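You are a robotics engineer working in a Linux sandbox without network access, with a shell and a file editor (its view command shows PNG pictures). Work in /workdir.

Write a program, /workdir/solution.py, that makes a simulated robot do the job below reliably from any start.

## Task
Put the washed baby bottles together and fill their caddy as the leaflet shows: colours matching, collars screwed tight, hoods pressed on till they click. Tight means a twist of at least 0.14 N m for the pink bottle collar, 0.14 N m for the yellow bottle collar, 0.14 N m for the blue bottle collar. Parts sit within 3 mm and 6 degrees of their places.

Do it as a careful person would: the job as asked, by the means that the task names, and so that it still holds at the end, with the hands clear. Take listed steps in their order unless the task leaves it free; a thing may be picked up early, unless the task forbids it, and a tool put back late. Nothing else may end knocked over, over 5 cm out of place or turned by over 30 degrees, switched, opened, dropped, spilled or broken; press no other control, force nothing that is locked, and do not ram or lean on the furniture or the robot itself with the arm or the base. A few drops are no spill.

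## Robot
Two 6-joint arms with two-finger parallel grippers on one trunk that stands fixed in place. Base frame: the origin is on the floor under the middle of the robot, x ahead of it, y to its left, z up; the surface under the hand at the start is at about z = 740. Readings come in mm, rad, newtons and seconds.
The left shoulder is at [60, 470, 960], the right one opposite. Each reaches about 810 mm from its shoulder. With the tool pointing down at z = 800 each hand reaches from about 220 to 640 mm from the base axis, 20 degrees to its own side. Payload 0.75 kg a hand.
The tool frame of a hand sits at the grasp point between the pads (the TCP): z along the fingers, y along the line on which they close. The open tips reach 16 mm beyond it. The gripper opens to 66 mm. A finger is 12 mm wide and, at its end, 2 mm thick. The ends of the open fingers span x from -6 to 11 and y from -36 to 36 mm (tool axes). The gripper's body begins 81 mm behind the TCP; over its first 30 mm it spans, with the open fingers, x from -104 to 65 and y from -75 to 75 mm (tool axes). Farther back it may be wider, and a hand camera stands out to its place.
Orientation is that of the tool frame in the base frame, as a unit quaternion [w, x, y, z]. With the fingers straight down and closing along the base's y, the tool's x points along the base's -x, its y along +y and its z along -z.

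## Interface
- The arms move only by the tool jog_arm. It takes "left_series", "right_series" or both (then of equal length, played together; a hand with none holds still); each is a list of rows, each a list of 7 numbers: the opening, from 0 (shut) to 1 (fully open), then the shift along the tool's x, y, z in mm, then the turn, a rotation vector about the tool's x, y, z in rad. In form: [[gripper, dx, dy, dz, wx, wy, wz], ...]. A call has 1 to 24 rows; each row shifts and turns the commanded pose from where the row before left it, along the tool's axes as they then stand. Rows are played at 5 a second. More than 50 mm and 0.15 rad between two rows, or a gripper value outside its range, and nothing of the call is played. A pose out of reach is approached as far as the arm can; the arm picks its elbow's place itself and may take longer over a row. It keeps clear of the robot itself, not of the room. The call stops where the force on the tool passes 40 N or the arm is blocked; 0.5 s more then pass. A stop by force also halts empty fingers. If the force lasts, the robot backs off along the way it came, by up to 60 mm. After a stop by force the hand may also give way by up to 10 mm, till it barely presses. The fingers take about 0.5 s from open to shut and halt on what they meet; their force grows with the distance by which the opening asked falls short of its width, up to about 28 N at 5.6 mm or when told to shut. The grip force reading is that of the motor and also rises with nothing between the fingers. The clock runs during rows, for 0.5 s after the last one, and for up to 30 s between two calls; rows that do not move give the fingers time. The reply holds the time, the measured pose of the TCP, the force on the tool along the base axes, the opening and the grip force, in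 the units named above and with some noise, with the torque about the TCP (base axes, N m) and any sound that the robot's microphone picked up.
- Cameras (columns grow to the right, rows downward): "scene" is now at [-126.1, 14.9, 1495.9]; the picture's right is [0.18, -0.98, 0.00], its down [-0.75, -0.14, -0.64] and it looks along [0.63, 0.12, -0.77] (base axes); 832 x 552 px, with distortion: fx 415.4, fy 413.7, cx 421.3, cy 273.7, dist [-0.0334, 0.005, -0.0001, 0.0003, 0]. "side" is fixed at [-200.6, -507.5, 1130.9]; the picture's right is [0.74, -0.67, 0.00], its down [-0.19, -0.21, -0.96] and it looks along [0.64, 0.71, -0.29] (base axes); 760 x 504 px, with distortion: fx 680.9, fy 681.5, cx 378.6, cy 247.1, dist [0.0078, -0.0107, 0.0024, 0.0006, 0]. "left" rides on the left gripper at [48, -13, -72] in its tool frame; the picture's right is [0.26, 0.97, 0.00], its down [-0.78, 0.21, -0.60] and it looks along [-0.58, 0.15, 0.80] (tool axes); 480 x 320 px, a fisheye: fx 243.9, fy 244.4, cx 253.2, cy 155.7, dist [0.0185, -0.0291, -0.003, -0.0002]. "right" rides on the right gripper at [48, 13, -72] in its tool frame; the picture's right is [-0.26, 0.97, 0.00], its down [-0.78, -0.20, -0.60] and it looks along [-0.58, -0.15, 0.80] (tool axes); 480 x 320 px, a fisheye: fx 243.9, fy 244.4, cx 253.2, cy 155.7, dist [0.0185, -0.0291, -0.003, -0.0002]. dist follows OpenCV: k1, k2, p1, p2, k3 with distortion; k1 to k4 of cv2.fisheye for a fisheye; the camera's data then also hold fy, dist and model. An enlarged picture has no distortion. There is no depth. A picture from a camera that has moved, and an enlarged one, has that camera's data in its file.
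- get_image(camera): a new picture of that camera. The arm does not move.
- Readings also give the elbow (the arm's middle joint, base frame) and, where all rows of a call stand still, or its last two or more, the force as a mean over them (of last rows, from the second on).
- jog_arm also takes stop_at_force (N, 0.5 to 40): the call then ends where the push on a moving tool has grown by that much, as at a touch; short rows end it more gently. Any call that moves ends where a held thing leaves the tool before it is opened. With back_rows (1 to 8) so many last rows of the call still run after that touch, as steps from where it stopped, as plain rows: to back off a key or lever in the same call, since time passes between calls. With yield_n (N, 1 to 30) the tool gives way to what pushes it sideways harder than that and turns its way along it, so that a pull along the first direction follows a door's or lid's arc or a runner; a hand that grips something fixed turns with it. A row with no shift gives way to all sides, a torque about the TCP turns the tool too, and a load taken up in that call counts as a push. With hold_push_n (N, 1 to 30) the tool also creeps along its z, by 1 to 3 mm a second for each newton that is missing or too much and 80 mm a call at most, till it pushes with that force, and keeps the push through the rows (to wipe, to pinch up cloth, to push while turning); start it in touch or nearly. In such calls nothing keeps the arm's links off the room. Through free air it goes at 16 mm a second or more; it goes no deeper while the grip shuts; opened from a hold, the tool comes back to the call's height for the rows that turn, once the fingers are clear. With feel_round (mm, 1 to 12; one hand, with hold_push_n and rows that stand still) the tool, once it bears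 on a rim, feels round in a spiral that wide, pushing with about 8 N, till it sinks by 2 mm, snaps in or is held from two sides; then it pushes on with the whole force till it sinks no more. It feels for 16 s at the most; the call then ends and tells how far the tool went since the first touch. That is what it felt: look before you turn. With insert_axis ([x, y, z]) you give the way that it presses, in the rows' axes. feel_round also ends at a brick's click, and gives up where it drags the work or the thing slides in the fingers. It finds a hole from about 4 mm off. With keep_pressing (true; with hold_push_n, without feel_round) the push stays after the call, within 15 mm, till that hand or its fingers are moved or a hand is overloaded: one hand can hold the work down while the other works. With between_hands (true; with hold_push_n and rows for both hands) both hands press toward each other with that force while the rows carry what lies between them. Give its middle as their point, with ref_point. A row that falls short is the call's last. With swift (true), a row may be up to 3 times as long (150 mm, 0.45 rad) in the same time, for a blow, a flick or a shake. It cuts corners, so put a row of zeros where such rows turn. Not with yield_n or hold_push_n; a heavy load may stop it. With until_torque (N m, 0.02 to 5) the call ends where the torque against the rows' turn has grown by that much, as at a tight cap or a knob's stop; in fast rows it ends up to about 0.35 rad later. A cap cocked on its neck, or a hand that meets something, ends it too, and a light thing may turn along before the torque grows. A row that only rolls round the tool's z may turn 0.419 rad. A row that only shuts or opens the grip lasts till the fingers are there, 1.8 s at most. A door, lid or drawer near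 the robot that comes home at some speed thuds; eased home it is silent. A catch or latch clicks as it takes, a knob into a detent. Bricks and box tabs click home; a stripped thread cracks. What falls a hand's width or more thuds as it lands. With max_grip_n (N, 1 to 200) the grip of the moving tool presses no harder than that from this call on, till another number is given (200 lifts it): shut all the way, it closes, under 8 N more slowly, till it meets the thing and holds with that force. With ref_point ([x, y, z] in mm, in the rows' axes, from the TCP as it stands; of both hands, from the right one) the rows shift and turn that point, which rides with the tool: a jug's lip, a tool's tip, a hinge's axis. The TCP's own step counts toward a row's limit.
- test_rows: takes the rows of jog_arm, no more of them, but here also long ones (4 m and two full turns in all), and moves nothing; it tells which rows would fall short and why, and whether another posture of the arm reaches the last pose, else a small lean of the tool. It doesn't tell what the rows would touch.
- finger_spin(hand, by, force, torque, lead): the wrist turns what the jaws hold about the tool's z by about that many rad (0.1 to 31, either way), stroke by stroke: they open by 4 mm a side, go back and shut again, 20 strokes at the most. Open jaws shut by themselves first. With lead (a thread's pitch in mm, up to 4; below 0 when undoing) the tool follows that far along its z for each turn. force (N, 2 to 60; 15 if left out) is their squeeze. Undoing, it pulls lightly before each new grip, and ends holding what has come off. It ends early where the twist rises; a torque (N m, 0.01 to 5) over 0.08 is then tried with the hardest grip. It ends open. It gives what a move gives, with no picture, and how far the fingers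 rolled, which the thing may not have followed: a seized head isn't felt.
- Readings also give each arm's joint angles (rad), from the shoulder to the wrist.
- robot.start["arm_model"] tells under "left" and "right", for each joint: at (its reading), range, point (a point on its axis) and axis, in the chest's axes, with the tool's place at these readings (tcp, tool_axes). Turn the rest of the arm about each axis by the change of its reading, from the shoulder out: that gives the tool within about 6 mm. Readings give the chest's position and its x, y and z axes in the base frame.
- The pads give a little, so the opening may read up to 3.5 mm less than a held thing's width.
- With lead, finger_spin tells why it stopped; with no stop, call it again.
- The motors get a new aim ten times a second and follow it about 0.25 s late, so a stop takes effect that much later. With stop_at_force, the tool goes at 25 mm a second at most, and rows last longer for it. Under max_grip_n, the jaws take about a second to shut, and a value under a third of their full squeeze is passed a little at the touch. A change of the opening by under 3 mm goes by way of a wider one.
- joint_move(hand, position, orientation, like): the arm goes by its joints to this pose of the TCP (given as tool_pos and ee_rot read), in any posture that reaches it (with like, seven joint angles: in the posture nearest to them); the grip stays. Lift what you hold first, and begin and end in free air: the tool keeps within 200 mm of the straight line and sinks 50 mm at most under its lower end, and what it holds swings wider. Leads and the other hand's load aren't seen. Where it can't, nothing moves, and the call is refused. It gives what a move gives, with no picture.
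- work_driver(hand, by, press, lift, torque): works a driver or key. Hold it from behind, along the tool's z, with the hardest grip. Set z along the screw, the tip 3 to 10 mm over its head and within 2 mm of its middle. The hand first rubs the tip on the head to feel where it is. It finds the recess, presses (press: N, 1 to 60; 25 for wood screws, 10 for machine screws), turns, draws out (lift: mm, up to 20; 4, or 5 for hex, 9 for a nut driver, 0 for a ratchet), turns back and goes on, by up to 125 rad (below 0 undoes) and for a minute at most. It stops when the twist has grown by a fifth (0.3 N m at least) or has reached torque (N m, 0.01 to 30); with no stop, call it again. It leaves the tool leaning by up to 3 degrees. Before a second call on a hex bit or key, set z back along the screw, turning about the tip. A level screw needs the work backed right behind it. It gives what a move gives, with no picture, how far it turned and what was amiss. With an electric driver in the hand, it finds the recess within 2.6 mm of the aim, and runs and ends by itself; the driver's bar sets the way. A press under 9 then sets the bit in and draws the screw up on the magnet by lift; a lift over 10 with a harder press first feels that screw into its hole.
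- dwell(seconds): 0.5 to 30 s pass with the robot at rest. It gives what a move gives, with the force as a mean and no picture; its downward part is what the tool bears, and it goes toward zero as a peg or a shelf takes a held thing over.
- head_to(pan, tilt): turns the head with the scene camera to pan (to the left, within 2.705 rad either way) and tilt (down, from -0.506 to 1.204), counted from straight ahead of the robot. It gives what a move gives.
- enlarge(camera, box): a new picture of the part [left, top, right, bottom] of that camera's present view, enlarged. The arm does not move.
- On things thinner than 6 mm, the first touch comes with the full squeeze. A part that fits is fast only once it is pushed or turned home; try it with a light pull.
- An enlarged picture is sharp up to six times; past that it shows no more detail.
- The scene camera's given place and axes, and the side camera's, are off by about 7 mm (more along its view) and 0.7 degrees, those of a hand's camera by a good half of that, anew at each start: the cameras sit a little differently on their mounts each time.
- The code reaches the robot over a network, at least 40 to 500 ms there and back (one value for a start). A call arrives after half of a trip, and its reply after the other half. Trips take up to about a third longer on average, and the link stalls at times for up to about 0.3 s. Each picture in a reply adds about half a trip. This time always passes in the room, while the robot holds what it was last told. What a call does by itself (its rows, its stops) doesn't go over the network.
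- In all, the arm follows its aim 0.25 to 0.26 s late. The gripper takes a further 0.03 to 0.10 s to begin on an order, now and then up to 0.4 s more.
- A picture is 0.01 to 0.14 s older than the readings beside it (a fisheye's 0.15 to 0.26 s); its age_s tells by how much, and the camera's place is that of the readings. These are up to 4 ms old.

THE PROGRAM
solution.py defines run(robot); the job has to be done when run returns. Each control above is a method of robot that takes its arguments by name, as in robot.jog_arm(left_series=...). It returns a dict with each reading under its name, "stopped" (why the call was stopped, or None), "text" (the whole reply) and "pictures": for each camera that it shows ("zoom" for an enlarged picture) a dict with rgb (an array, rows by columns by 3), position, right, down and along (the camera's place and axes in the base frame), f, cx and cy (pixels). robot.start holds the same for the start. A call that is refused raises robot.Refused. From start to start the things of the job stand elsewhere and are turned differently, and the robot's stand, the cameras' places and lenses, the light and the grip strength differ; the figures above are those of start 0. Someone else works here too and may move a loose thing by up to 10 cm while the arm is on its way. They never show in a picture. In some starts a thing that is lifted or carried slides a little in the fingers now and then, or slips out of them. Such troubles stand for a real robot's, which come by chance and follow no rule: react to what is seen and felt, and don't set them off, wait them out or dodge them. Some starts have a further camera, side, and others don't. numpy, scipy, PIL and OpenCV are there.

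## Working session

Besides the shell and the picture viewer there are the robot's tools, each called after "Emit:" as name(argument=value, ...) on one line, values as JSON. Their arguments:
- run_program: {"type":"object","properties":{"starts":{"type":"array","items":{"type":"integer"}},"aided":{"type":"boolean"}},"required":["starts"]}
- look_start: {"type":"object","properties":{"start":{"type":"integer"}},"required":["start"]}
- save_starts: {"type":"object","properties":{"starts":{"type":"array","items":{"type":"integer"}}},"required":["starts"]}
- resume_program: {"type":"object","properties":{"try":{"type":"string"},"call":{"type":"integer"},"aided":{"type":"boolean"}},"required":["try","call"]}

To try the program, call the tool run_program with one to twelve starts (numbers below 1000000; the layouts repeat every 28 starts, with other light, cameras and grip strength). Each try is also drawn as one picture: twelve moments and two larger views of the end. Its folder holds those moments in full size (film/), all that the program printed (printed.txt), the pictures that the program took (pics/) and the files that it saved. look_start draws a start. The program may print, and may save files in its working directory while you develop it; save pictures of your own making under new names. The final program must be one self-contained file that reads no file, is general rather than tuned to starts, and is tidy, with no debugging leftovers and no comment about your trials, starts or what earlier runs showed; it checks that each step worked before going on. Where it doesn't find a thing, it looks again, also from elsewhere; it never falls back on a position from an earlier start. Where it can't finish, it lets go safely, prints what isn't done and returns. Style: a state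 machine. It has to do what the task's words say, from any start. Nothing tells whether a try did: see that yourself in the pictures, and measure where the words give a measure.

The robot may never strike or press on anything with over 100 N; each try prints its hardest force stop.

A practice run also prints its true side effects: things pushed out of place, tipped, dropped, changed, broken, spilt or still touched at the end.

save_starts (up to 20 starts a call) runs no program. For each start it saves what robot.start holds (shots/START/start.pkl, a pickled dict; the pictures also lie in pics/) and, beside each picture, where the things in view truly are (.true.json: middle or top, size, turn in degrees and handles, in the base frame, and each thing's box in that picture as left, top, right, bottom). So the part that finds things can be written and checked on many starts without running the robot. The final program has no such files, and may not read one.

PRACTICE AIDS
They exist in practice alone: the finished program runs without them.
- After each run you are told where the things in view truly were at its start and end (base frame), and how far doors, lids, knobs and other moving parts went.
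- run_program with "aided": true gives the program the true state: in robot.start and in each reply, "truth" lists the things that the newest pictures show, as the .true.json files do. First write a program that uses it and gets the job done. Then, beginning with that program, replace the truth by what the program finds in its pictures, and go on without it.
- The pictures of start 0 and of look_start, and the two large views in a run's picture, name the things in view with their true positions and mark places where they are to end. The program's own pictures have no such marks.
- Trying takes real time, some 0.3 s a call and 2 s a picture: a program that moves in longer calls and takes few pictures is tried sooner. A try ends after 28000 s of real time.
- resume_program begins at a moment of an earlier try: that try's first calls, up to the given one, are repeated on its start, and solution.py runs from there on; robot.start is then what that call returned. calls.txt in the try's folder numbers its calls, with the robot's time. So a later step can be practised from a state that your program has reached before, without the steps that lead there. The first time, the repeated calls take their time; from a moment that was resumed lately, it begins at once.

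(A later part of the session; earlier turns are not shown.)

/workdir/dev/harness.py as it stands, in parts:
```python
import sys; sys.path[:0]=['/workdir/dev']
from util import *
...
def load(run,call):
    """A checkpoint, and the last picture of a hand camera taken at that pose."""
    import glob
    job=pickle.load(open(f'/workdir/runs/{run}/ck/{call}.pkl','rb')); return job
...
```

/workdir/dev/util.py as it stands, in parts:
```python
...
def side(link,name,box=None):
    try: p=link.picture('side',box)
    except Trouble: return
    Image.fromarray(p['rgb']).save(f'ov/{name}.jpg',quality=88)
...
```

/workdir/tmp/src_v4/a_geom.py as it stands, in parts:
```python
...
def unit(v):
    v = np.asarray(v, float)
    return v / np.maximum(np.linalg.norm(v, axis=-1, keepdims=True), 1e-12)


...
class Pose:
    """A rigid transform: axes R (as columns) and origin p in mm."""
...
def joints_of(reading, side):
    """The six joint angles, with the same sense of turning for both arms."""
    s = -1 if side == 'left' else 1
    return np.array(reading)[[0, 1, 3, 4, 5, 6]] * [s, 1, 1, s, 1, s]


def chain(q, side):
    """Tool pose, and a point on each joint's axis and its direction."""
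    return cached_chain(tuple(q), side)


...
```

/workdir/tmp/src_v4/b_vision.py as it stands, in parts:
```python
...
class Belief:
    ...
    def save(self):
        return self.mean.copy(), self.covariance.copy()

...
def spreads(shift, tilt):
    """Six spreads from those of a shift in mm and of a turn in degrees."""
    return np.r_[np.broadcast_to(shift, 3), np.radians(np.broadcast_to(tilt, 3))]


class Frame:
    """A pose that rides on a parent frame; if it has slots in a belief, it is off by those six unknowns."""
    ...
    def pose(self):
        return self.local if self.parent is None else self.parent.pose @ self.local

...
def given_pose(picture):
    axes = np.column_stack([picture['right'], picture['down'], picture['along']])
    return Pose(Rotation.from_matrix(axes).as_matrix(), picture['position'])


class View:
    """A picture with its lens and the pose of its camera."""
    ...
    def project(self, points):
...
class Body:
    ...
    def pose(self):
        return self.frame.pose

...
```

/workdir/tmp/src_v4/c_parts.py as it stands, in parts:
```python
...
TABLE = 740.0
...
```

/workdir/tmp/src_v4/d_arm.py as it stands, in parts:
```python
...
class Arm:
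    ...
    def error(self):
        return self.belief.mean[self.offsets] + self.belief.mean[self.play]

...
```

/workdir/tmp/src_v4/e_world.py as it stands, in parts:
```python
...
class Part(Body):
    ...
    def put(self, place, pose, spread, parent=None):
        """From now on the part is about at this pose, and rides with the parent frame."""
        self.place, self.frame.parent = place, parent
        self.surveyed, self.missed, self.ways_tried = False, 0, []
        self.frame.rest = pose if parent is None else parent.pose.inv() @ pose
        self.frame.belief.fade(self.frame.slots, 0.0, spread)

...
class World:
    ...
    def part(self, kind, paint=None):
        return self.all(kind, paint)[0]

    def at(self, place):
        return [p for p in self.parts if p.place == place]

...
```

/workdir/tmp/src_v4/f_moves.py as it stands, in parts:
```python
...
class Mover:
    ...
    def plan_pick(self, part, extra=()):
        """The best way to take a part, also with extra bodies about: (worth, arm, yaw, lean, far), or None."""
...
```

```bash
cd /workdir && ls runs/035_start215/ck | sort -n | tr '\n' ' '; grep -n "CHECKPOINT" runs/035_start215/log.txt | tr '\n' ';' | cut -c1-2500; cat > tmp/reachmap.py <<'EOF'
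import sys; sys.path[:0]=['/workdir/dev']
from harness import *
job=load('035_start215',475)
w=job.world
for p in w.parts: print(p,p.kind,p.place,p.pose.p.round(),p.done)
print({s:np.degrees(a.error[:6]).round(1) for s,a in job.link.arms.items()},{s:a.error[6:].round(1) for s,a in job.link.arms.items()})
c=w.part('collar','pink')
c.put('table',Pose(None,[700,-120,TABLE]),spreads(1,0))
print(job.mover.plan_pick(c))
h=w.part('hood','yellow'); h.place='lost'
print(job.mover.plan_pick(c))
for p in w.at('table'):
    if p is not c: p.place='lost'
print(job.mover.plan_pick(c))
EOF
python3 tmp/reachmap.py
```

```text
24.pkl 27.pkl 38.pkl 49.pkl 52.pkl 62.pkl 75.pkl 80.pkl 93.pkl 112.pkl 114.pkl 115.pkl 118.pkl 131.pkl 144.pkl 149.pkl 165.pkl 178.pkl 180.pkl 181.pkl 184.pkl 197.pkl 214.pkl 219.pkl 235.pkl 245.pkl 247.pkl 248.pkl 251.pkl 261.pkl 270.pkl 272.pkl 273.pkl 276.pkl 289.pkl 298.pkl 300.pkl 301.pkl 304.pkl 317.pkl 329.pkl 331.pkl 332.pkl 335.pkl 348.pkl 361.pkl 378.pkl 389.pkl 392.pkl 393.pkl 396.pkl 415.pkl 426.pkl 429.pkl 440.pkl 449.pkl 466.pkl 468.pkl 471.pkl 472.pkl 475.pkl 489.pkl 500.pkl 503.pkl 514.pkl 520.pkl 537.pkl 539.pkl 542.pkl 543.pkl 546.pkl 556.pkl 562.pkl 564.pkl 565.pkl 568.pkl 579.pkl 590.pkl 593.pkl 604.pkl 610.pkl 611.pkl 614.pkl 615.pkl 618.pkl 632.pkl 643.pkl 646.pkl 657.pkl 663.pkl 665.pkl 666.pkl 669.pkl 680.pkl 692.pkl 694.pkl 695.pkl 698.pkl 50:CHECKPOINT 24 CHOOSE;58:CHECKPOINT 27 PICK;77:CHECKPOINT 38 CARRY;79:CHECKPOINT 38 FERRY;99:CHECKPOINT 49 CHOOSE;107:CHECKPOINT 52 PICK;126:CHECKPOINT 62 CARRY;128:CHECKPOINT 62 HAND_ACROSS;148:CHECKPOINT 75 CARRY;150:CHECKPOINT 75 TURN_OVER;158:CHECKPOINT 80 CARRY;160:CHECKPOINT 80 HAND_BACK;180:CHECKPOINT 93 CARRY;182:CHECKPOINT 93 PLACE;216:CHECKPOINT 112 RELEASE;220:CHECKPOINT 114 CHECK;225:CHECKPOINT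 115 CHOOSE;233:CHECKPOINT 118 PICK;256:CHECKPOINT 131 CARRY;258:CHECKPOINT 131 HAND_ACROSS;278:CHECKPOINT 144 CARRY;280:CHECKPOINT 144 TURN_OVER;288:CHECKPOINT 149 CARRY;290:CHECKPOINT 149 HAND_BACK;315:CHECKPOINT 165 CARRY;317:CHECKPOINT 165 PLACE;341:CHECKPOINT 178 RELEASE;345:CHECKPOINT 180 CHECK;350:CHECKPOINT 181 CHOOSE;358:CHECKPOINT 184 PICK;381:CHECKPOINT 197 CARRY;383:CHECKPOINT 197 HAND_ACROSS;409:CHECKPOINT 214 CARRY;411:CHECKPOINT 214 TURN_OVER;419:CHECKPOINT 219 CARRY;421:CHECKPOINT 219 HAND_BACK;446:CHECKPOINT 235 CARRY;448:CHECKPOINT 235 PLACE;467:CHECKPOINT 245 RELEASE;471:CHECKPOINT 247 CHECK;476:CHECKPOINT 248 CHOOSE;484:CHECKPOINT 251 PICK;502:CHECKPOINT 261 CARRY;504:CHECKPOINT 261 PLACE;521:CHECKPOINT 270 RELEASE;525:CHECKPOINT 272 CHECK;530:CHECKPOINT 273 CHOOSE;538:CHECKPOINT 276 PICK;561:CHECKPOINT 289 CARRY;563:CHECKPOINT 289 PLACE;580:CHECKPOINT 298 RELEASE;584:CHECKPOINT 300 CHECK;589:CHECKPOINT 301 CHOOSE;597:CHECKPOINT 304 PICK;620:CHECKPOINT 317 CARRY;622:CHECKPOINT 317 PLACE;644:CHECKPOINT 329 RELEASE;648:CHECKPOINT 331 CHECK;653:CHECKPOINT 332 CHOOSE;661:CHECKPOINT 335 PICK;684:CHECKPOINT 348 CARRY;686:CHECKPOINT 348 PLACE;709:CHECKPOINT 361 SCREW;735:CHECKPOINT 378 TIGHTEN;754:CHECKPOINT 389 RELEASE;759:CHECKPOINT 392 CHECK;764:CHECKPOINT 393 CHOOSE;772:CHECKPOINT 396 PICK;803:CHECKPOINT 415 CARRY;805:CHECKPOINT 415 FERRY;825:CHECKPOINT 426 CHOOSE;833:CHECKPOINT 429 PICK;852:CHECKPOINT 440 CARRY;854:CHECKPOINT 440 PLACE;871:CHECKPOINT 449 SCREW;897:CHECKPOINT 466 TIGHTEN;903:CHECKPOINT 468 RELEASE;908:CHECKPOINT 471 CHECK;913:CHECKPOINT 472 CHOOSE;921:CHECKPOINT 475 PICK;945:CHECKPOINT 489 CARRY;947:CHECKPOINT 489 FERRY;967:CHECKPOINT 500 CHOOSE;975:CHECKPOINT 503 PICK;994:CHECKPOINT 514 CARRY;996:CHECKPOINT 514 PLACE;1008:CHECKPOINT 520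 SCREW;1034:CHECKPOINT 537 TIGHTEN;1040:CHECKPOINT 539 RELEASE;1045:CHECKPOINT 542 CHECK;1050:CHECKPOINT 543 CHOOSE;1058:CHECKPOINT 546 PICK;1076:CHECKPOINT 556 CARRY;1078:CHECKPOINT 556 PLACE;1090:CHECKPOINT 562 PRESS;1092:CHECKPOINT 562 RELEASE;1096:CHECKPOINT 564 CHECK;1101:CHECKPOINT
pink cup cup caddy [502. 280. 748.] False
yellow cup cup caddy [501. 195. 748.] False
blue cup cup caddy [500. 110. 748.] False
pink bottle bottle caddy [503. 279. 748.] True
yellow bottle bottle caddy [500. 195. 748.] True
blue bottle bottle caddy [500. 109. 749.] True
pink collar collar table [648. -43. 740.] False
yellow collar collar caddy [500. 195. 843.] True
blue collar collar caddy [500. 109. 842.] True
pink hood hood table [531. -62. 740.] False
yellow hood hood table [ 626. -157.  740.] False
blue hood hood table [302. -74. 740.] False
teat teat caddy [503. 279. 850.] True
teat teat caddy [500. 195. 851.] True
teat teat caddy [499. 109. 850.] True
green tube tube caddy [499.  49. 748.] False
brush brush table [601. 372. 747.] False
{'left': array([ 0.9, -0.1,  0.4, -3.5, -0.6,  1.1]), 'right': array([-0.8, -0.8,  0.5,  2.8, -0.6,  0.2])} {'left': array([6.6, 4.4, 1.6]), 'right': array([ 2.6, -0.5, -0.2])}
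None
(np.float64(-10.745010693259506), <d_arm.Arm object at 0x7f84caf9cf50>, np.float64(0.6749737383467271), np.float64(0.8726646259971648), np.True_)
(np.float64(-10.745010693259506), <d_arm.Arm object at 0x7f84caf9cf50>, np.float64(0.6749737383467271), np.float64(0.8726646259971648), np.True_)
```

```bash
cd /workdir && cat > tmp/reachmap.py <<'EOF'
import sys; sys.path[:0]=['/workdir/dev']
from harness import *
from multiprocessing import Pool
job=load('035_start215',475)
w=job.world
kind=sys.argv[1]
c=w.part(kind,'pink' if kind!='teat' else None)
for p in w.at('table'):
    if p is not c: p.place='lost'
def f(xy):
    c.put('table',Pose(None,[*xy,TABLE]),spreads(1,0))
    pl=job.mover.plan_pick(c)
    return '   . ' if pl is None else f' {pl[1].side[0]}{np.degrees(pl[3]):2.0f}{"f" if pl[4] else " "}'
xs=range(780,559,-20); ys=range(100,-301,-25)
with Pool(os.cpu_count()) as P: R=P.map(f,[(x,y) for x in xs for y in ys])
print('    ',''.join(f'{y:5d}' for y in ys))
for i,x in enumerate(xs): print(x,''.join(R[i*len(ys):(i+1)*len(ys)]))
EOF
nproc; time python3 tmp/reachmap.py collar
python3 - <<'EOF'
import json,glob,numpy as np
P={}
for s in range(28):
    T=json.load(open(glob.glob(f'/workdir/shots/{s}/pics/*scene.true.json')[0]))
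    T=T['things'] if isinstance(T,dict) else T
    for t in T:
        P.setdefault(t['name'].replace('pink','').replace('blue','').replace('yellow','').strip(),[]).append(t.get('centre') or t.get('top'))
for k,v in P.items():
    v=np.array([x for x in v if x is not None]); 
    if len(v): print(k,len(v),v.min(0),v.max(0))
EOF
```

```text
2
       100   75   50   25    0  -25  -50  -75 -100 -125 -150 -175 -200 -225 -250 -275 -300
780    .    .    .    .    .    .    .    .    .    .    .    .    .    .    .    .    . 
760    .    .    .    .    .    .    .    .    .    .    .    .    .    .  r55f r55f r55f
740    .    .    .    .    .    .    .    .    .    .    .    .  r50f r50f r50f r50f r50f
720    .    .    .    .    .    .    .    .    .    .  r50  r45f r45  r45  r45  r45  r45 
700    .    .    .    .    .    .    .    .  r55f r50f r45  r40  r40  r35  r35  r35  r35 
680  l40f   .    .    .    .    .    .  r50  r45  r40  r35  r30  r30  r30  r30  r30  r30 
660  l40    .    .    .    .    .  r50f r45  r40  r35  r30  r25  r20  r20  r20  r20  r20 
640  l30    .    .    .    .  r50f r45  r35  r30  r25  r20  r20  r15  r15  r10  r10  r 5 
620  l25    .    .    .  r50f r45  r35  r30  r25  r20  r15  r15  r10  r 5  r 5  r 0  r 0 
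600    .    .    .  r50f r45  r35  r30  r25  r20  r15  r10  r10  r 5  r 0  r 0  r 0  r 0 
580    .    .    .  r40  r35  r30  r25  r20  r15  r10  r 5  r 5  r 0  r 0  r 0  r 0  r 0 
560    .    .    .    .  r30  r25  r20  r15  r10  r 5  r 0  r 0  r 0  r 0  r 0  r 0  r 0 
baby bottle 84 [302. 428. 800.] [604. 545. 800.]
bottle teat 84 [280.  40. 760.] [438. 371. 760.]
teat brush 28 [463. 373. 805.] [611. 474. 805.]
bottle collar 84 [285. -71. 751.] [645.  65. 751.]
bottle hood 84 [ 286. -205.  762.] [680. -13. 762.]
bottle drying board 27 [388. 412. 765.] [521. 506. 765.]
baby bottle caddy 27 [495. 175. 760.] [495. 175. 760.]
juicer lid 24 [ 350. -355.  782.] [ 350. -355.  782.]
baby bottle leaflet 2 [701.  49. 873.] [736. 268. 873.]
juicer motor 1 [ 470. -525.  802.] [ 470. -525.  802.]
juicer auger 1 [ 400. -655.  773.] [ 400. -655.  773.]
juicer pusher 1 [ 335. -725.  773.] [ 335. -725.  773.]
real	0m45.715s
user	1m26.184s
sys	0m0.072s
```

View /workdir/runs/034_start215/film.png

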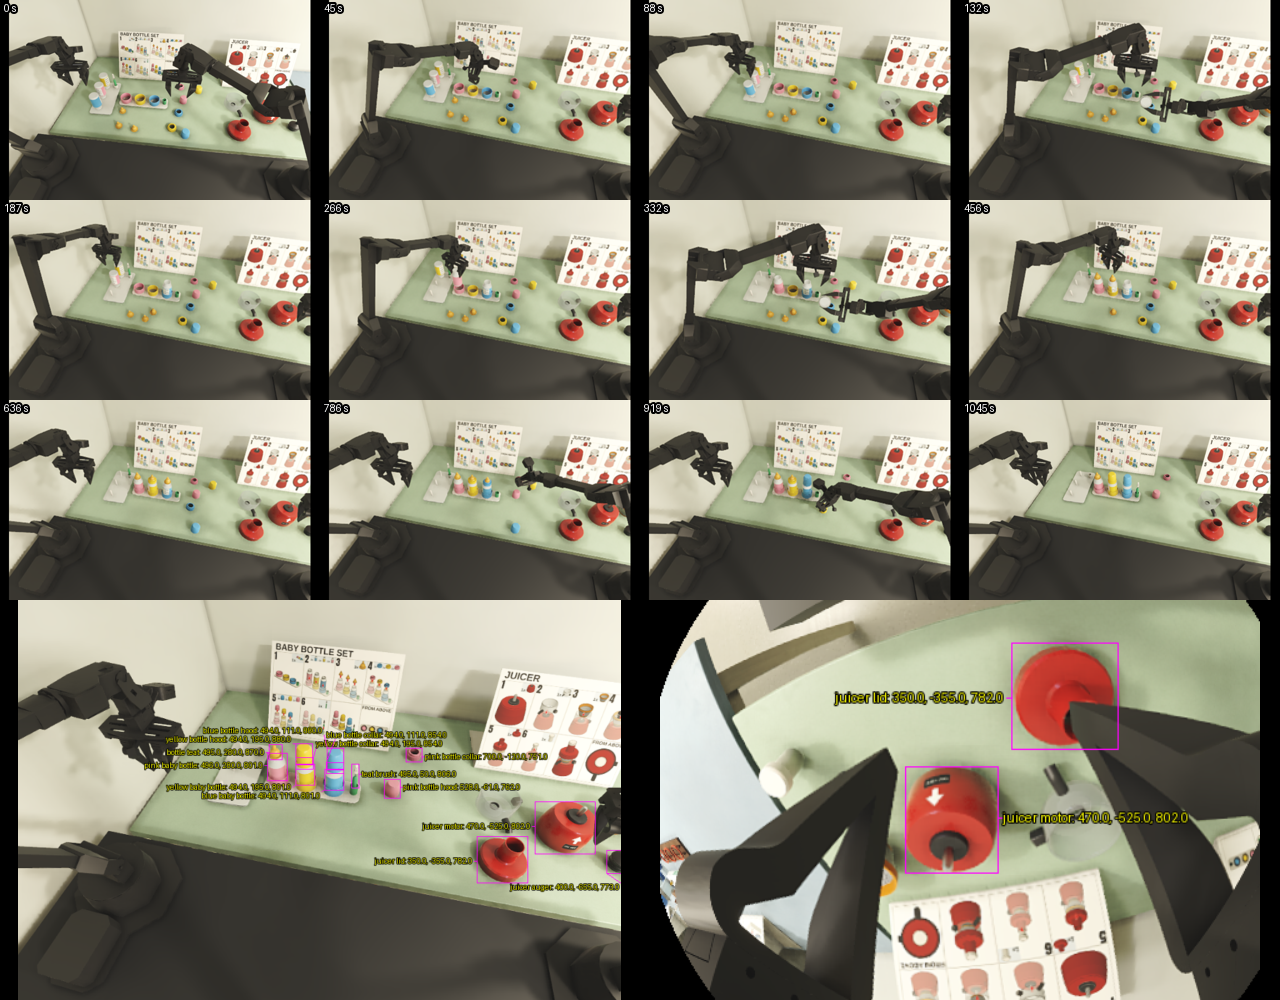

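```bash
cd /workdir && for r in runs/02[123]_* runs/03[34]_*; do n=$(grep -v "All is done" $r/printed.txt | sort | uniq -c | sed 's/^ *//' | tr '\n' '|'); [ -n "$n" ] && echo "$(basename $r): $n"; done | cut -c1-260; echo; grep -h -B3 -A12 "is not where it was" runs/01[5-9]*/log.txt runs/02[04]*/log.txt 2>/dev/null | grep -E "found|not where|truth table" | cut -c1-140 | head -70
```

```text
021_start101: 1 PLACE: the pink collar has shifted|
021_start103: 1 PICK: the teat has shifted|1 PICK: the teat is not where it was|
021_start105: 1 PLACE: the yellow collar has shifted|
021_start106: 1 PICK: the teat is not where it was|1 PLACE: the yellow bottle has shifted|
021_start107: 1 PICK: the blue hood is not where it was|
021_start108: 1 PICK: the yellow collar has shifted|1 PICK: the yellow collar is not where it was|
021_start110: 1 PLACE: the blue collar has shifted|
021_start111: 1 PLACE: the teat has shifted|
022_start118: 1 PICK: the blue collar is not where it was|
022_start120: 1 TURN_OVER: the yellow bottle has shifted|
022_start123: 1 TURN_OVER: the blue bottle has shifted|
023_start124: 1 PICK: the pink collar is not where it was|
023_start125: 1 PICK: the yellow bottle has shifted|
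023_start127: 1 PICK: the teat is not where it was|
023_start250001: 1 PICK: the pink collar is not where it was|
023_start333340: 1 PLACE: the blue collar has shifted|
033_start200: 1 PICK: the blue collar is not where it was|
033_start201: 1 HAND_BACK: the blue bottle has shifted|
033_start203: 1 HAND_ACROSS: the blue bottle has shifted|1 PLACE: the blue collar has shifted|
033_start204: 1 PICK: the teat is not where it was|
033_start205: 1 PLACE: the left arm was stopped: stopped in row 2 (left hand): the held thing left the tool; the commanded pose is now the measured one|1 PLACE: the pink collar has shifted|1 PLACE: the teat has shifted|1 The teat has slipped out of the hand.|
033_start208: 1 PICK: the blue hood is not where it was|
034_start214: 1 PICK: the yellow collar is not where it was|
034_start215: 1 Not done: pink collar, pink hood|9 PICK: no hand can get at the pink collar|1 PICK: the pink collar is not where it was|
034_start216: 1 PLACE: the teat has shifted|
034_start218: 1 Not done: brush|5 PICK: the brush has shifted|5 PLACE: joint_move was refused: it found no way there; nothing moved|
034_start219: 1 PICK: the blue collar is not where it was|
034_start220: 1 PICK: the teat is not where it was|1 PLACE: the teat has shifted|
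034_start222: 1 PICK: the yellow bottle is not where it was|
034_start223: 1 PICK: the pink collar is not where it was|1 PICK: the yellow bottle is not where it was|

  truth table [326.0, 23.0, 751.0] tilt 0 vs 0 err [-34.8 -54.   -0.2] rel [-34.6 -54.1   0.7] m0.03 
PICK: the yellow collar is not where it was
  truth table [326.0, 23.0, 751.0] tilt 0 vs 0 err [ -8.5 -13.8  -0.2] rel [ -7.6 -14.4   0.1] m0.12 
PICK: the yellow collar is not where it was
  truth table [326.0, 23.0, 751.0] tilt 0 vs 0 err [-0.4  0.  -0.2] rel [ 0.5 -0.6  0.1] m0.98 
  truth table [583.0, -22.0, 751.0] tilt 0 vs 0 err [-52.  -13.4  -0.3] rel [-51.6 -15.4   0.7] m0.02  
PICK: the pink collar is not where it was
  truth table [583.0, -22.0, 751.0] tilt 0 vs 0 err [-7.1 -2.5 -0.3] rel [-6.7 -4.6  0.8] m0.21  
PICK: the pink collar is not where it was
  truth table [583.0, -22.0, 751.0] tilt 0 vs 0 err [ 0.2  0.9 -0.3] rel [ 0.4 -1.2  0.8] m0.93  
  truth table [583.0, -22.0, 751.0] tilt 0 vs 0 err [ 0.4  1.1 -0.3] rel [ 0.5 -1.   0.8] m0.98  
PICK: the blue bottle is not where it was
  truth table [304.0, -116.0, 751.0] tilt 0 vs 0 err [-21.6  68.8  -0.3] rel [-18.7  69.7   0.4] m0.00  
PICK: the yellow collar is not where it was
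  truth table [304.0, -116.0, 751.0] tilt 0 vs 0 err [-2.9 -0.5 -0.3] rel [-0.3 -0.1  0.7] m0.98  
  truth table [366.0, 91.0, 751.0] tilt 0 vs 0 err [ 24.6 -71.4  -0.4] rel [ 23.8 -74.5   0.2] m0.00  
PICK: the blue collar is not where it was
  truth table [366.0, 91.0, 751.0] tilt 0 vs 0 err [ 0.5  2.7 -0.3] rel [-0.2 -0.5  0.7] m0.96  
  truth table [531.0, -36.0, 751.0] tilt 0 vs 0 err [ 1.2  3.1 -0.3] rel [ 0.6 -1.1  0.7] m0.16  
PICK: the pink collar is not where it was
  truth table [531.0, -36.0, 751.0] tilt 0 vs 0 err [ 0.7  2.7 -0.3] rel [ 0.4 -1.2  0.8] m0.23  
PICK: the pink collar is not where it was
  truth table [531.0, -36.0, 751.0] tilt 0 vs 0 err [ 0.6  2.6 -0.3] rel [ 0.5 -1.2  0.8] m0.31  
PICK: the pink collar is not where it was
  truth table [531.0, -36.0, 751.0] tilt 0 vs 0 err [ 0.4  2.6 -0.3] rel [ 0.5 -1.3  0.8] m0.20  
PICK: the pink collar is not where it was
  truth table [396.0, 337.0, 760.0] tilt 0 vs 0 err [ 31.2 -65.5  -0.5] rel [nan nan nan] m0.00  
PICK: the teat is not where it was
  truth table [553.0, 267.0, 26.0] tilt 90 vs 0 err [200.6  94.2 765.9] rel [nan nan nan] m0.11  
PICK: the blue bottle is not where it was
  truth table [553.0, 267.0, 26.0] tilt 90 vs 90 err [200.8  97.1 740.1] rel [nan nan nan] m0.32  
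PICK: the blue bottle is not where it was
  truth table [553.0, 267.0, 26.0] tilt 90 vs 0 err [199.5  93.8 766.3] rel [nan nan nan] m0.12  
PICK: the blue bottle is not where it was
  truth table [385.0, 196.0, 760.0] tilt 0 vs 0 err [20.8 82.4 -0.5] rel [25.7 85.7 -1. ] m0.00  
PICK: the teat is not where it was
  truth table [454.0, -150.0, 762.0] tilt 0 vs 0 err [ 2.1 -3.4 -1. ] rel [-0.3  0.7 -0. ] m0.38  
PICK: the pink hood is not where it was
```

```bash
cd /workdir && cat > tmp/reachmap.py <<'EOF'
import sys; sys.path[:0]=['/workdir/dev']
from harness import *
from multiprocessing import Pool
job=load('035_start215',475)
w=job.world
kind=sys.argv[1]
c=w.part(kind,'pink' if kind!='teat' else None)
for p in w.at('table'):
    if p is not c: p.place='lost'
w.fixtures=[]
def f(xy):
    if 425<xy[0]<575 and -5<xy[1]<355: return '  # '
    c.put('table',Pose(None,[*xy,TABLE]),spreads(1,0))
    pl=job.mover.plan_pick(c)
    return '  . ' if pl is None else f' {pl[1].side[0]}{np.degrees(pl[3]):2.0f}'
xs=range(720,219,-20); ys=range(380,-101,-20)
with Pool(os.cpu_count()) as P: R=P.map(f,[(x,y) for x in xs for y in ys])
print('   ',''.join(f'{y:4d}' for y in ys))
for i,x in enumerate(xs): print(x,''.join(R[i*len(ys):(i+1)*len(ys)]))
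EOF
time python3 tmp/reachmap.py collar; python3 - <<'EOF'
import json,glob,numpy as np
for s in range(28):
    T=json.load(open(glob.glob(f'/workdir/shots/{s}/pics/*scene.true.json')[0]))
    T=T['things'] if isinstance(T,dict) else T
    print(s,' '.join(f"{t['name'].split()[-1][0]}({t['centre'][0]:.0f},{t['centre'][1]:.0f})" for t in T if t['name'].split()[-1] in('collar','hood') and t['centre'][0]>480))
EOF
```

```text
     380 360 340 320 300 280 260 240 220 200 180 160 140 120 100  80  60  40  20   0 -20 -40 -60 -80-100
720  l45 l45 l45 l50 l50 l45 l45 l50 l40 l45 l45 l45 l50  .   .   .   .   .   .   .   .   .   .   .   . 
700  l35 l35 l35 l35 l35 l35 l35 l35 l35 l35 l40 l40 l45 l45  .   .   .   .   .   .   .   .   .   .  r55
680  l30 l30 l30 l30 l30 l30 l30 l30 l30 l30 l30 l30 l35 l35 l40  .   .   .   .   .   .   .   .  r50 r45
660  l20 l20 l20 l20 l20 l20 l20 l20 l20 l20 l25 l25 l30 l30 l40 l40  .   .   .   .   .  r50 r50 r45 r40
640  l 0 l 0 l 0 l 0 l 5 l 5 l10 l10 l15 l15 l15 l20 l25 l30 l30  .   .   .   .   .  r50 r45 r40 r35 r30
620  l 0 l 0 l 0 l 0 l 0 l 0 l 0 l 5 l 5 l10 l10 l15 l15 l35 l25  .   .   .   .  r50 r45 r40 r35 r30 r25
600  l 0 l 0 l 0 l 0 l 0 l 0 l 0 l 0 l 0 l 5 l 5 l10 l10 l35  .   .   .   .  r50 r45 r40 r30 r30 r25 r20
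580  l 0 l 0 l 0 l 0 l10 l35  .  l40  .  l10  .   .   .   .   .   .   .  r50 r45 r35 r30 r25 r20 r20 r15
560  l 0 l 0  #   #   #   #   #   #   #   #   #   #   #   #   #   #   #   #   #   #  r25 r20 r20 r15 r10
540  l 0 l 0  #   #   #   #   #   #   #   #   #   #   #   #   #   #   #   #   #   #  r20 r15 r15 r10 r 5
520  l 0 l30  #   #   #   #   #   #   #   #   #   #   #   #   #   #   #   #   #   #  r15 r15 r10 r 5 r 0
500  l 0 l30  #   #   #   #   #   #   #   #   #   #   #   #   #   #   #   #   #   #  r15 r10 r 5 r 0 r 0
480  l 0 l 0  #   #   #   #   #   #   #   #   #   #   #   #   #   #   #   #   #   #  r10 r 5 r 0 r 0 r 0
460  l 0 l 0  #   #   #   #   #   #   #   #   #   #   #   #   #   #   #   #   #   #  r 5 r 0 r 0 r 0 r 0
440  l 0 l 0  #   #   #   #   #   #   #   #   #   #   #   #   #   #   #   #   #   #  r 0 r 0 r 0 r 0 r 0
420  l 0 l 0 l 0 l 0 l 0 l30 l20 l25 l30 l30 l30 l25 l30 l30 l30 l10 l 0 l 0 l 0 l 0 r 0 r 0 r 0 r 0 r 0
400  l 0 l 0 l 0 l 0 l 0 l 0 l 0 l 0 l 0 l 0 l 0 l 0 l 0 l 0 l 0 l 0 l 0 l 0 l 0 l 0 l 0 r 0 r 0 r 0 r 0
380  l 0 l 0 l 0 l 0 l 0 l 0 l 0 l 0 l 0 l 0 l 0 l 0 l 0 l 0 l 0 l 0 l 0 l 0 l 0 l 0 l 0 r 0 r 0 r 0 r 0
360  l 0 l 0 l 0 l 0 l 0 l 0 l 0 l 0 l 0 l 0 l 0 l 0 l 0 l 0 l 0 l 0 l 0 l 0 l 0 l 0 l 0 l 0 r 0 r 0 r 0
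340  l 0 l 0 l 0 l 0 l 0 l 0 l 0 l 0 l 0 l 0 l 0 l 0 l 0 l 0 l 0 l 0 l 0 l 0 l 0 l 0 l 0 l 0 r 0 r 0 r 0
320  l 0 l 0 l 0 l 0 l 0 l 0 l 0 l 0 l 0 l 0 l 0 l 0 l 0 l 0 l 0 l 0 l 0 l 0 l 0 l 0 l 0 l 0 l 0 r 0 r 0
300  l 0 l 0 l 0 l 0 l 0 l 0 l 0 l 0 l 0 l 0 l 0 l 0 l 0 l 0 l 0 l 0 l 0 l 0 l 0 l 0 l 0 l 0 l 0 r 0 r 0
280  l 0 l 0 l 0 l 0 l 0 l 0 l 0 l 0 l 0 l 0 l 0 l 0 l 0 l 0 l 0 l 0 l 0 l 0 l 0 l 0 l 0 l 0 l 0 l 0 r 0
260  l 0 l 0 l 0 l 0 l 0 l 0 l 0 l 0 l 0 l 0 l 0 l 0 l 0 l 0 l 0 l 0 l 0 l 0 l 0 l 0 l 0 l 0 l 0 l 0 r 0
240  l 0 l 0 l 0 l 0 l 0 l 0 l 0 l 0 l 0 l 0 l 0 l 0 l 0 l 0 l 0 l 0 l 0 l 0 l 0 l 0 l 0 l 0 l 0 l 0 r 0
220  l 0 l 0 l 0 l 0 l 0 l 0 l 0 l 0 l 0 l 0 l 0 l 0 l 0 l 0 l 0 l 0 l 0 l 0 l 0 l 0 l 0 l 0 l 0 l 0 l 0
0 c(586,-64) h(583,-138)
1 c(512,-51) h(587,-67)
2 c(535,-24) h(534,-121)
3 c(520,-67) h(552,-183)
4 c(531,-54) h(598,-173)
5 c(545,-71)
6 c(516,-27) h(555,-172)
7 c(525,-58) h(652,-90)
8 c(581,10) h(562,-134)
9 c(511,-16) h(591,-173) h(481,-89)
10 c(597,-15) h(571,-136)
11 c(616,-27) h(536,-150)
12 c(511,-39) h(535,-171)
13 c(594,-11) h(572,-166) c(482,-56)
14 c(521,-17) h(506,-183)
15 c(610,44) h(550,-79)
16 c(516,-38) h(545,-135)
17 c(588,23) h(572,-163) c(512,-57)
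18 c(531,-37) h(636,-13)
19 c(645,-41) h(528,-61) h(624,-156)
20 c(547,-29) h(558,-154)
21 c(618,65) h(618,-68)
22 c(595,-22) h(526,-136)
23 c(566,-24) h(680,-83)
24 c(554,-55) h(623,-139)
25 c(587,-26) h(613,-167) c(511,-33)
26 c(520,-58) h(553,-134)
27 c(604,-59) h(512,-71)
real	1m28.050s
user	2m52.939s
sys	0m0.147s
```

```bash
cd /workdir && cat > tmp/branches.py <<'EOF'
import json,glob,numpy as np
D={'left':[], 'right':[]}
for f in glob.glob('/workdir/runs/0[2-3]*/lags.txt'):
    for l in open(f):
        try: n,side,rows,qa,q,goal=json.loads(l)
        except Exception: continue
        D[side].append(q+[n])
for s,v in D.items():
    v=np.array(v); neg=v[v[:,4]<0]; pos=v[v[:,4]>0]
    print(s,len(v),'q4<0:',len(neg))
    bins=np.arange(-3.2,3.21,0.2)
    print('  q3 (q4<0)',{round(b,1):int(c) for b,c in zip(bins,np.histogram(neg[:,3],bins)[0]) if c})
    print('  q3 (q4>0)',{round(b,1):int(c) for b,c in zip(bins,np.histogram(pos[:,3],bins)[0]) if c})
    bins=np.arange(-2,2.3,0.1)
    print('  q4',{round(b,1):int(c) for b,c in zip(bins,np.histogram(v[:,4],bins)[0]) if c and b<0.6})
EOF
python3 tmp/branches.py | sed 's/np.float64//g; s/[()]//g'; sed -n 680,690p runs/034_start218/calls.txt | cut -c1-200
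```

```text
left 11100 q4<0: 219
  q3 q4<0 {-1.8: 7, -1.6: 1, -1.4: 8, -1.2: 10, -1.0: 43, -0.8: 34, -0.6: 13, -0.4: 4, 0.0: 27, 0.4: 4, 0.6: 21, 0.8: 21, 1.0: 16, 1.2: 3, 1.4: 3, 1.6: 2, 1.8: 1, 2.0: 1}
  q3 q4>0 {-1.8: 11, -1.6: 5, -1.4: 6, -1.2: 8, -1.0: 8, -0.8: 10, -0.6: 25, -0.4: 25, -0.2: 3503, 0.0: 6908, 0.2: 2, 0.4: 8, 0.6: 126, 0.8: 187, 1.0: 32, 1.2: 5, 1.4: 4, 1.6: 8}
  q4 {-0.8: 2, -0.7: 2, -0.5: 13, -0.4: 38, -0.3: 125, -0.2: 37, -0.1: 2, 0.0: 1, 0.1: 7, 0.2: 42, 0.3: 47, 0.4: 13, 0.5: 87}
right 4288 q4<0: 1479
  q3 q4<0 {-2.4: 1, -2.0: 3, -1.6: 2, -1.4: 1, -1.2: 19, -1.0: 1263, -0.8: 170, -0.2: 5, 0.0: 15}
  q3 q4>0 {-1.8: 4, -1.6: 1, -1.4: 1, -0.8: 5, -0.6: 119, -0.4: 25, -0.2: 1582, 0.0: 1066, 0.4: 1, 0.6: 4, 0.8: 1}
  q4 {-1.3: 148, -1.2: 560, -1.1: 630, -1.0: 113, -0.6: 1, -0.5: 7, -0.4: 7, -0.3: 6, -0.2: 7, 0.0: 47, 0.1: 86, 0.2: 38, 0.3: 58, 0.4: 22, 0.5: 64}
680 1249.6 s jog_arm
681 1250.1 s get_image
682 1252.3 s jog_arm
683 1254.2 s jog_arm
684 1254.7 s get_image
685 1260.0 s jog_arm
686 1266.9 s jog_arm
687 1268.4 s jog_arm
688 1270.2 s jog_arm
689 1271.7 s jog_arm
690 1272.0 s enlarge
```

```bash
cd /workdir && cat > tmp/forearm.py <<'EOF'
import sys; sys.path[:0]=['/workdir/dev']
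from harness import *
import glob
tiles=[]
for s in range(28):
    st=pickle.load(open(f'/workdir/shots/{s}/start.pkl','rb'))
    if 'side' not in st['pictures'] or len(tiles)>=4: continue
    for cam in ('scene','side'):
        pic=st['pictures'][cam]; v=View(pic,Frame(given_pose(pic)),1.0); im=pic['rgb'].copy(); k=2
        im=cv2.resize(im,None,fx=k,fy=k,interpolation=cv2.INTER_CUBIC)
        allp=[]
        for side in('right',):
            q=joints_of(st[side+'_joint angles'],side); J=chain(q,side)[1]
            a,b=J[2],J[4]; 
            for t in np.linspace(0,1,7):
                c=a+t*(b-a); n=unit(np.cross(b-a,c-given_pose(pic).p))
                for r,col in((0,(255,255,255)),(30,(0,255,0)),(-30,(0,255,0)),(40,(255,0,0)),(-40,(255,0,0))):
                    p=(v.project(c+r*n)[0]+0.5)*k; allp.append(p); cv2.circle(im,tuple(np.round(p).astype(int)),2,col,-1)
        m=np.mean(allp,axis=0).astype(int); im=cv2.copyMakeBorder(im,400,400,400,400,cv2.BORDER_CONSTANT)
        m=np.clip(m,0,[im.shape[1]-800,im.shape[0]-800])
        tiles.append(im[m[1]+400-200:m[1]+400+200,m[0]+400-320:m[0]+400+320])
Image.fromarray(np.vstack([np.hstack(tiles[:2]),np.hstack(tiles[2:4])])).save('tmp/forearm.png')
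EOF
python3 tmp/forearm.py
```

```text
(no output)
```

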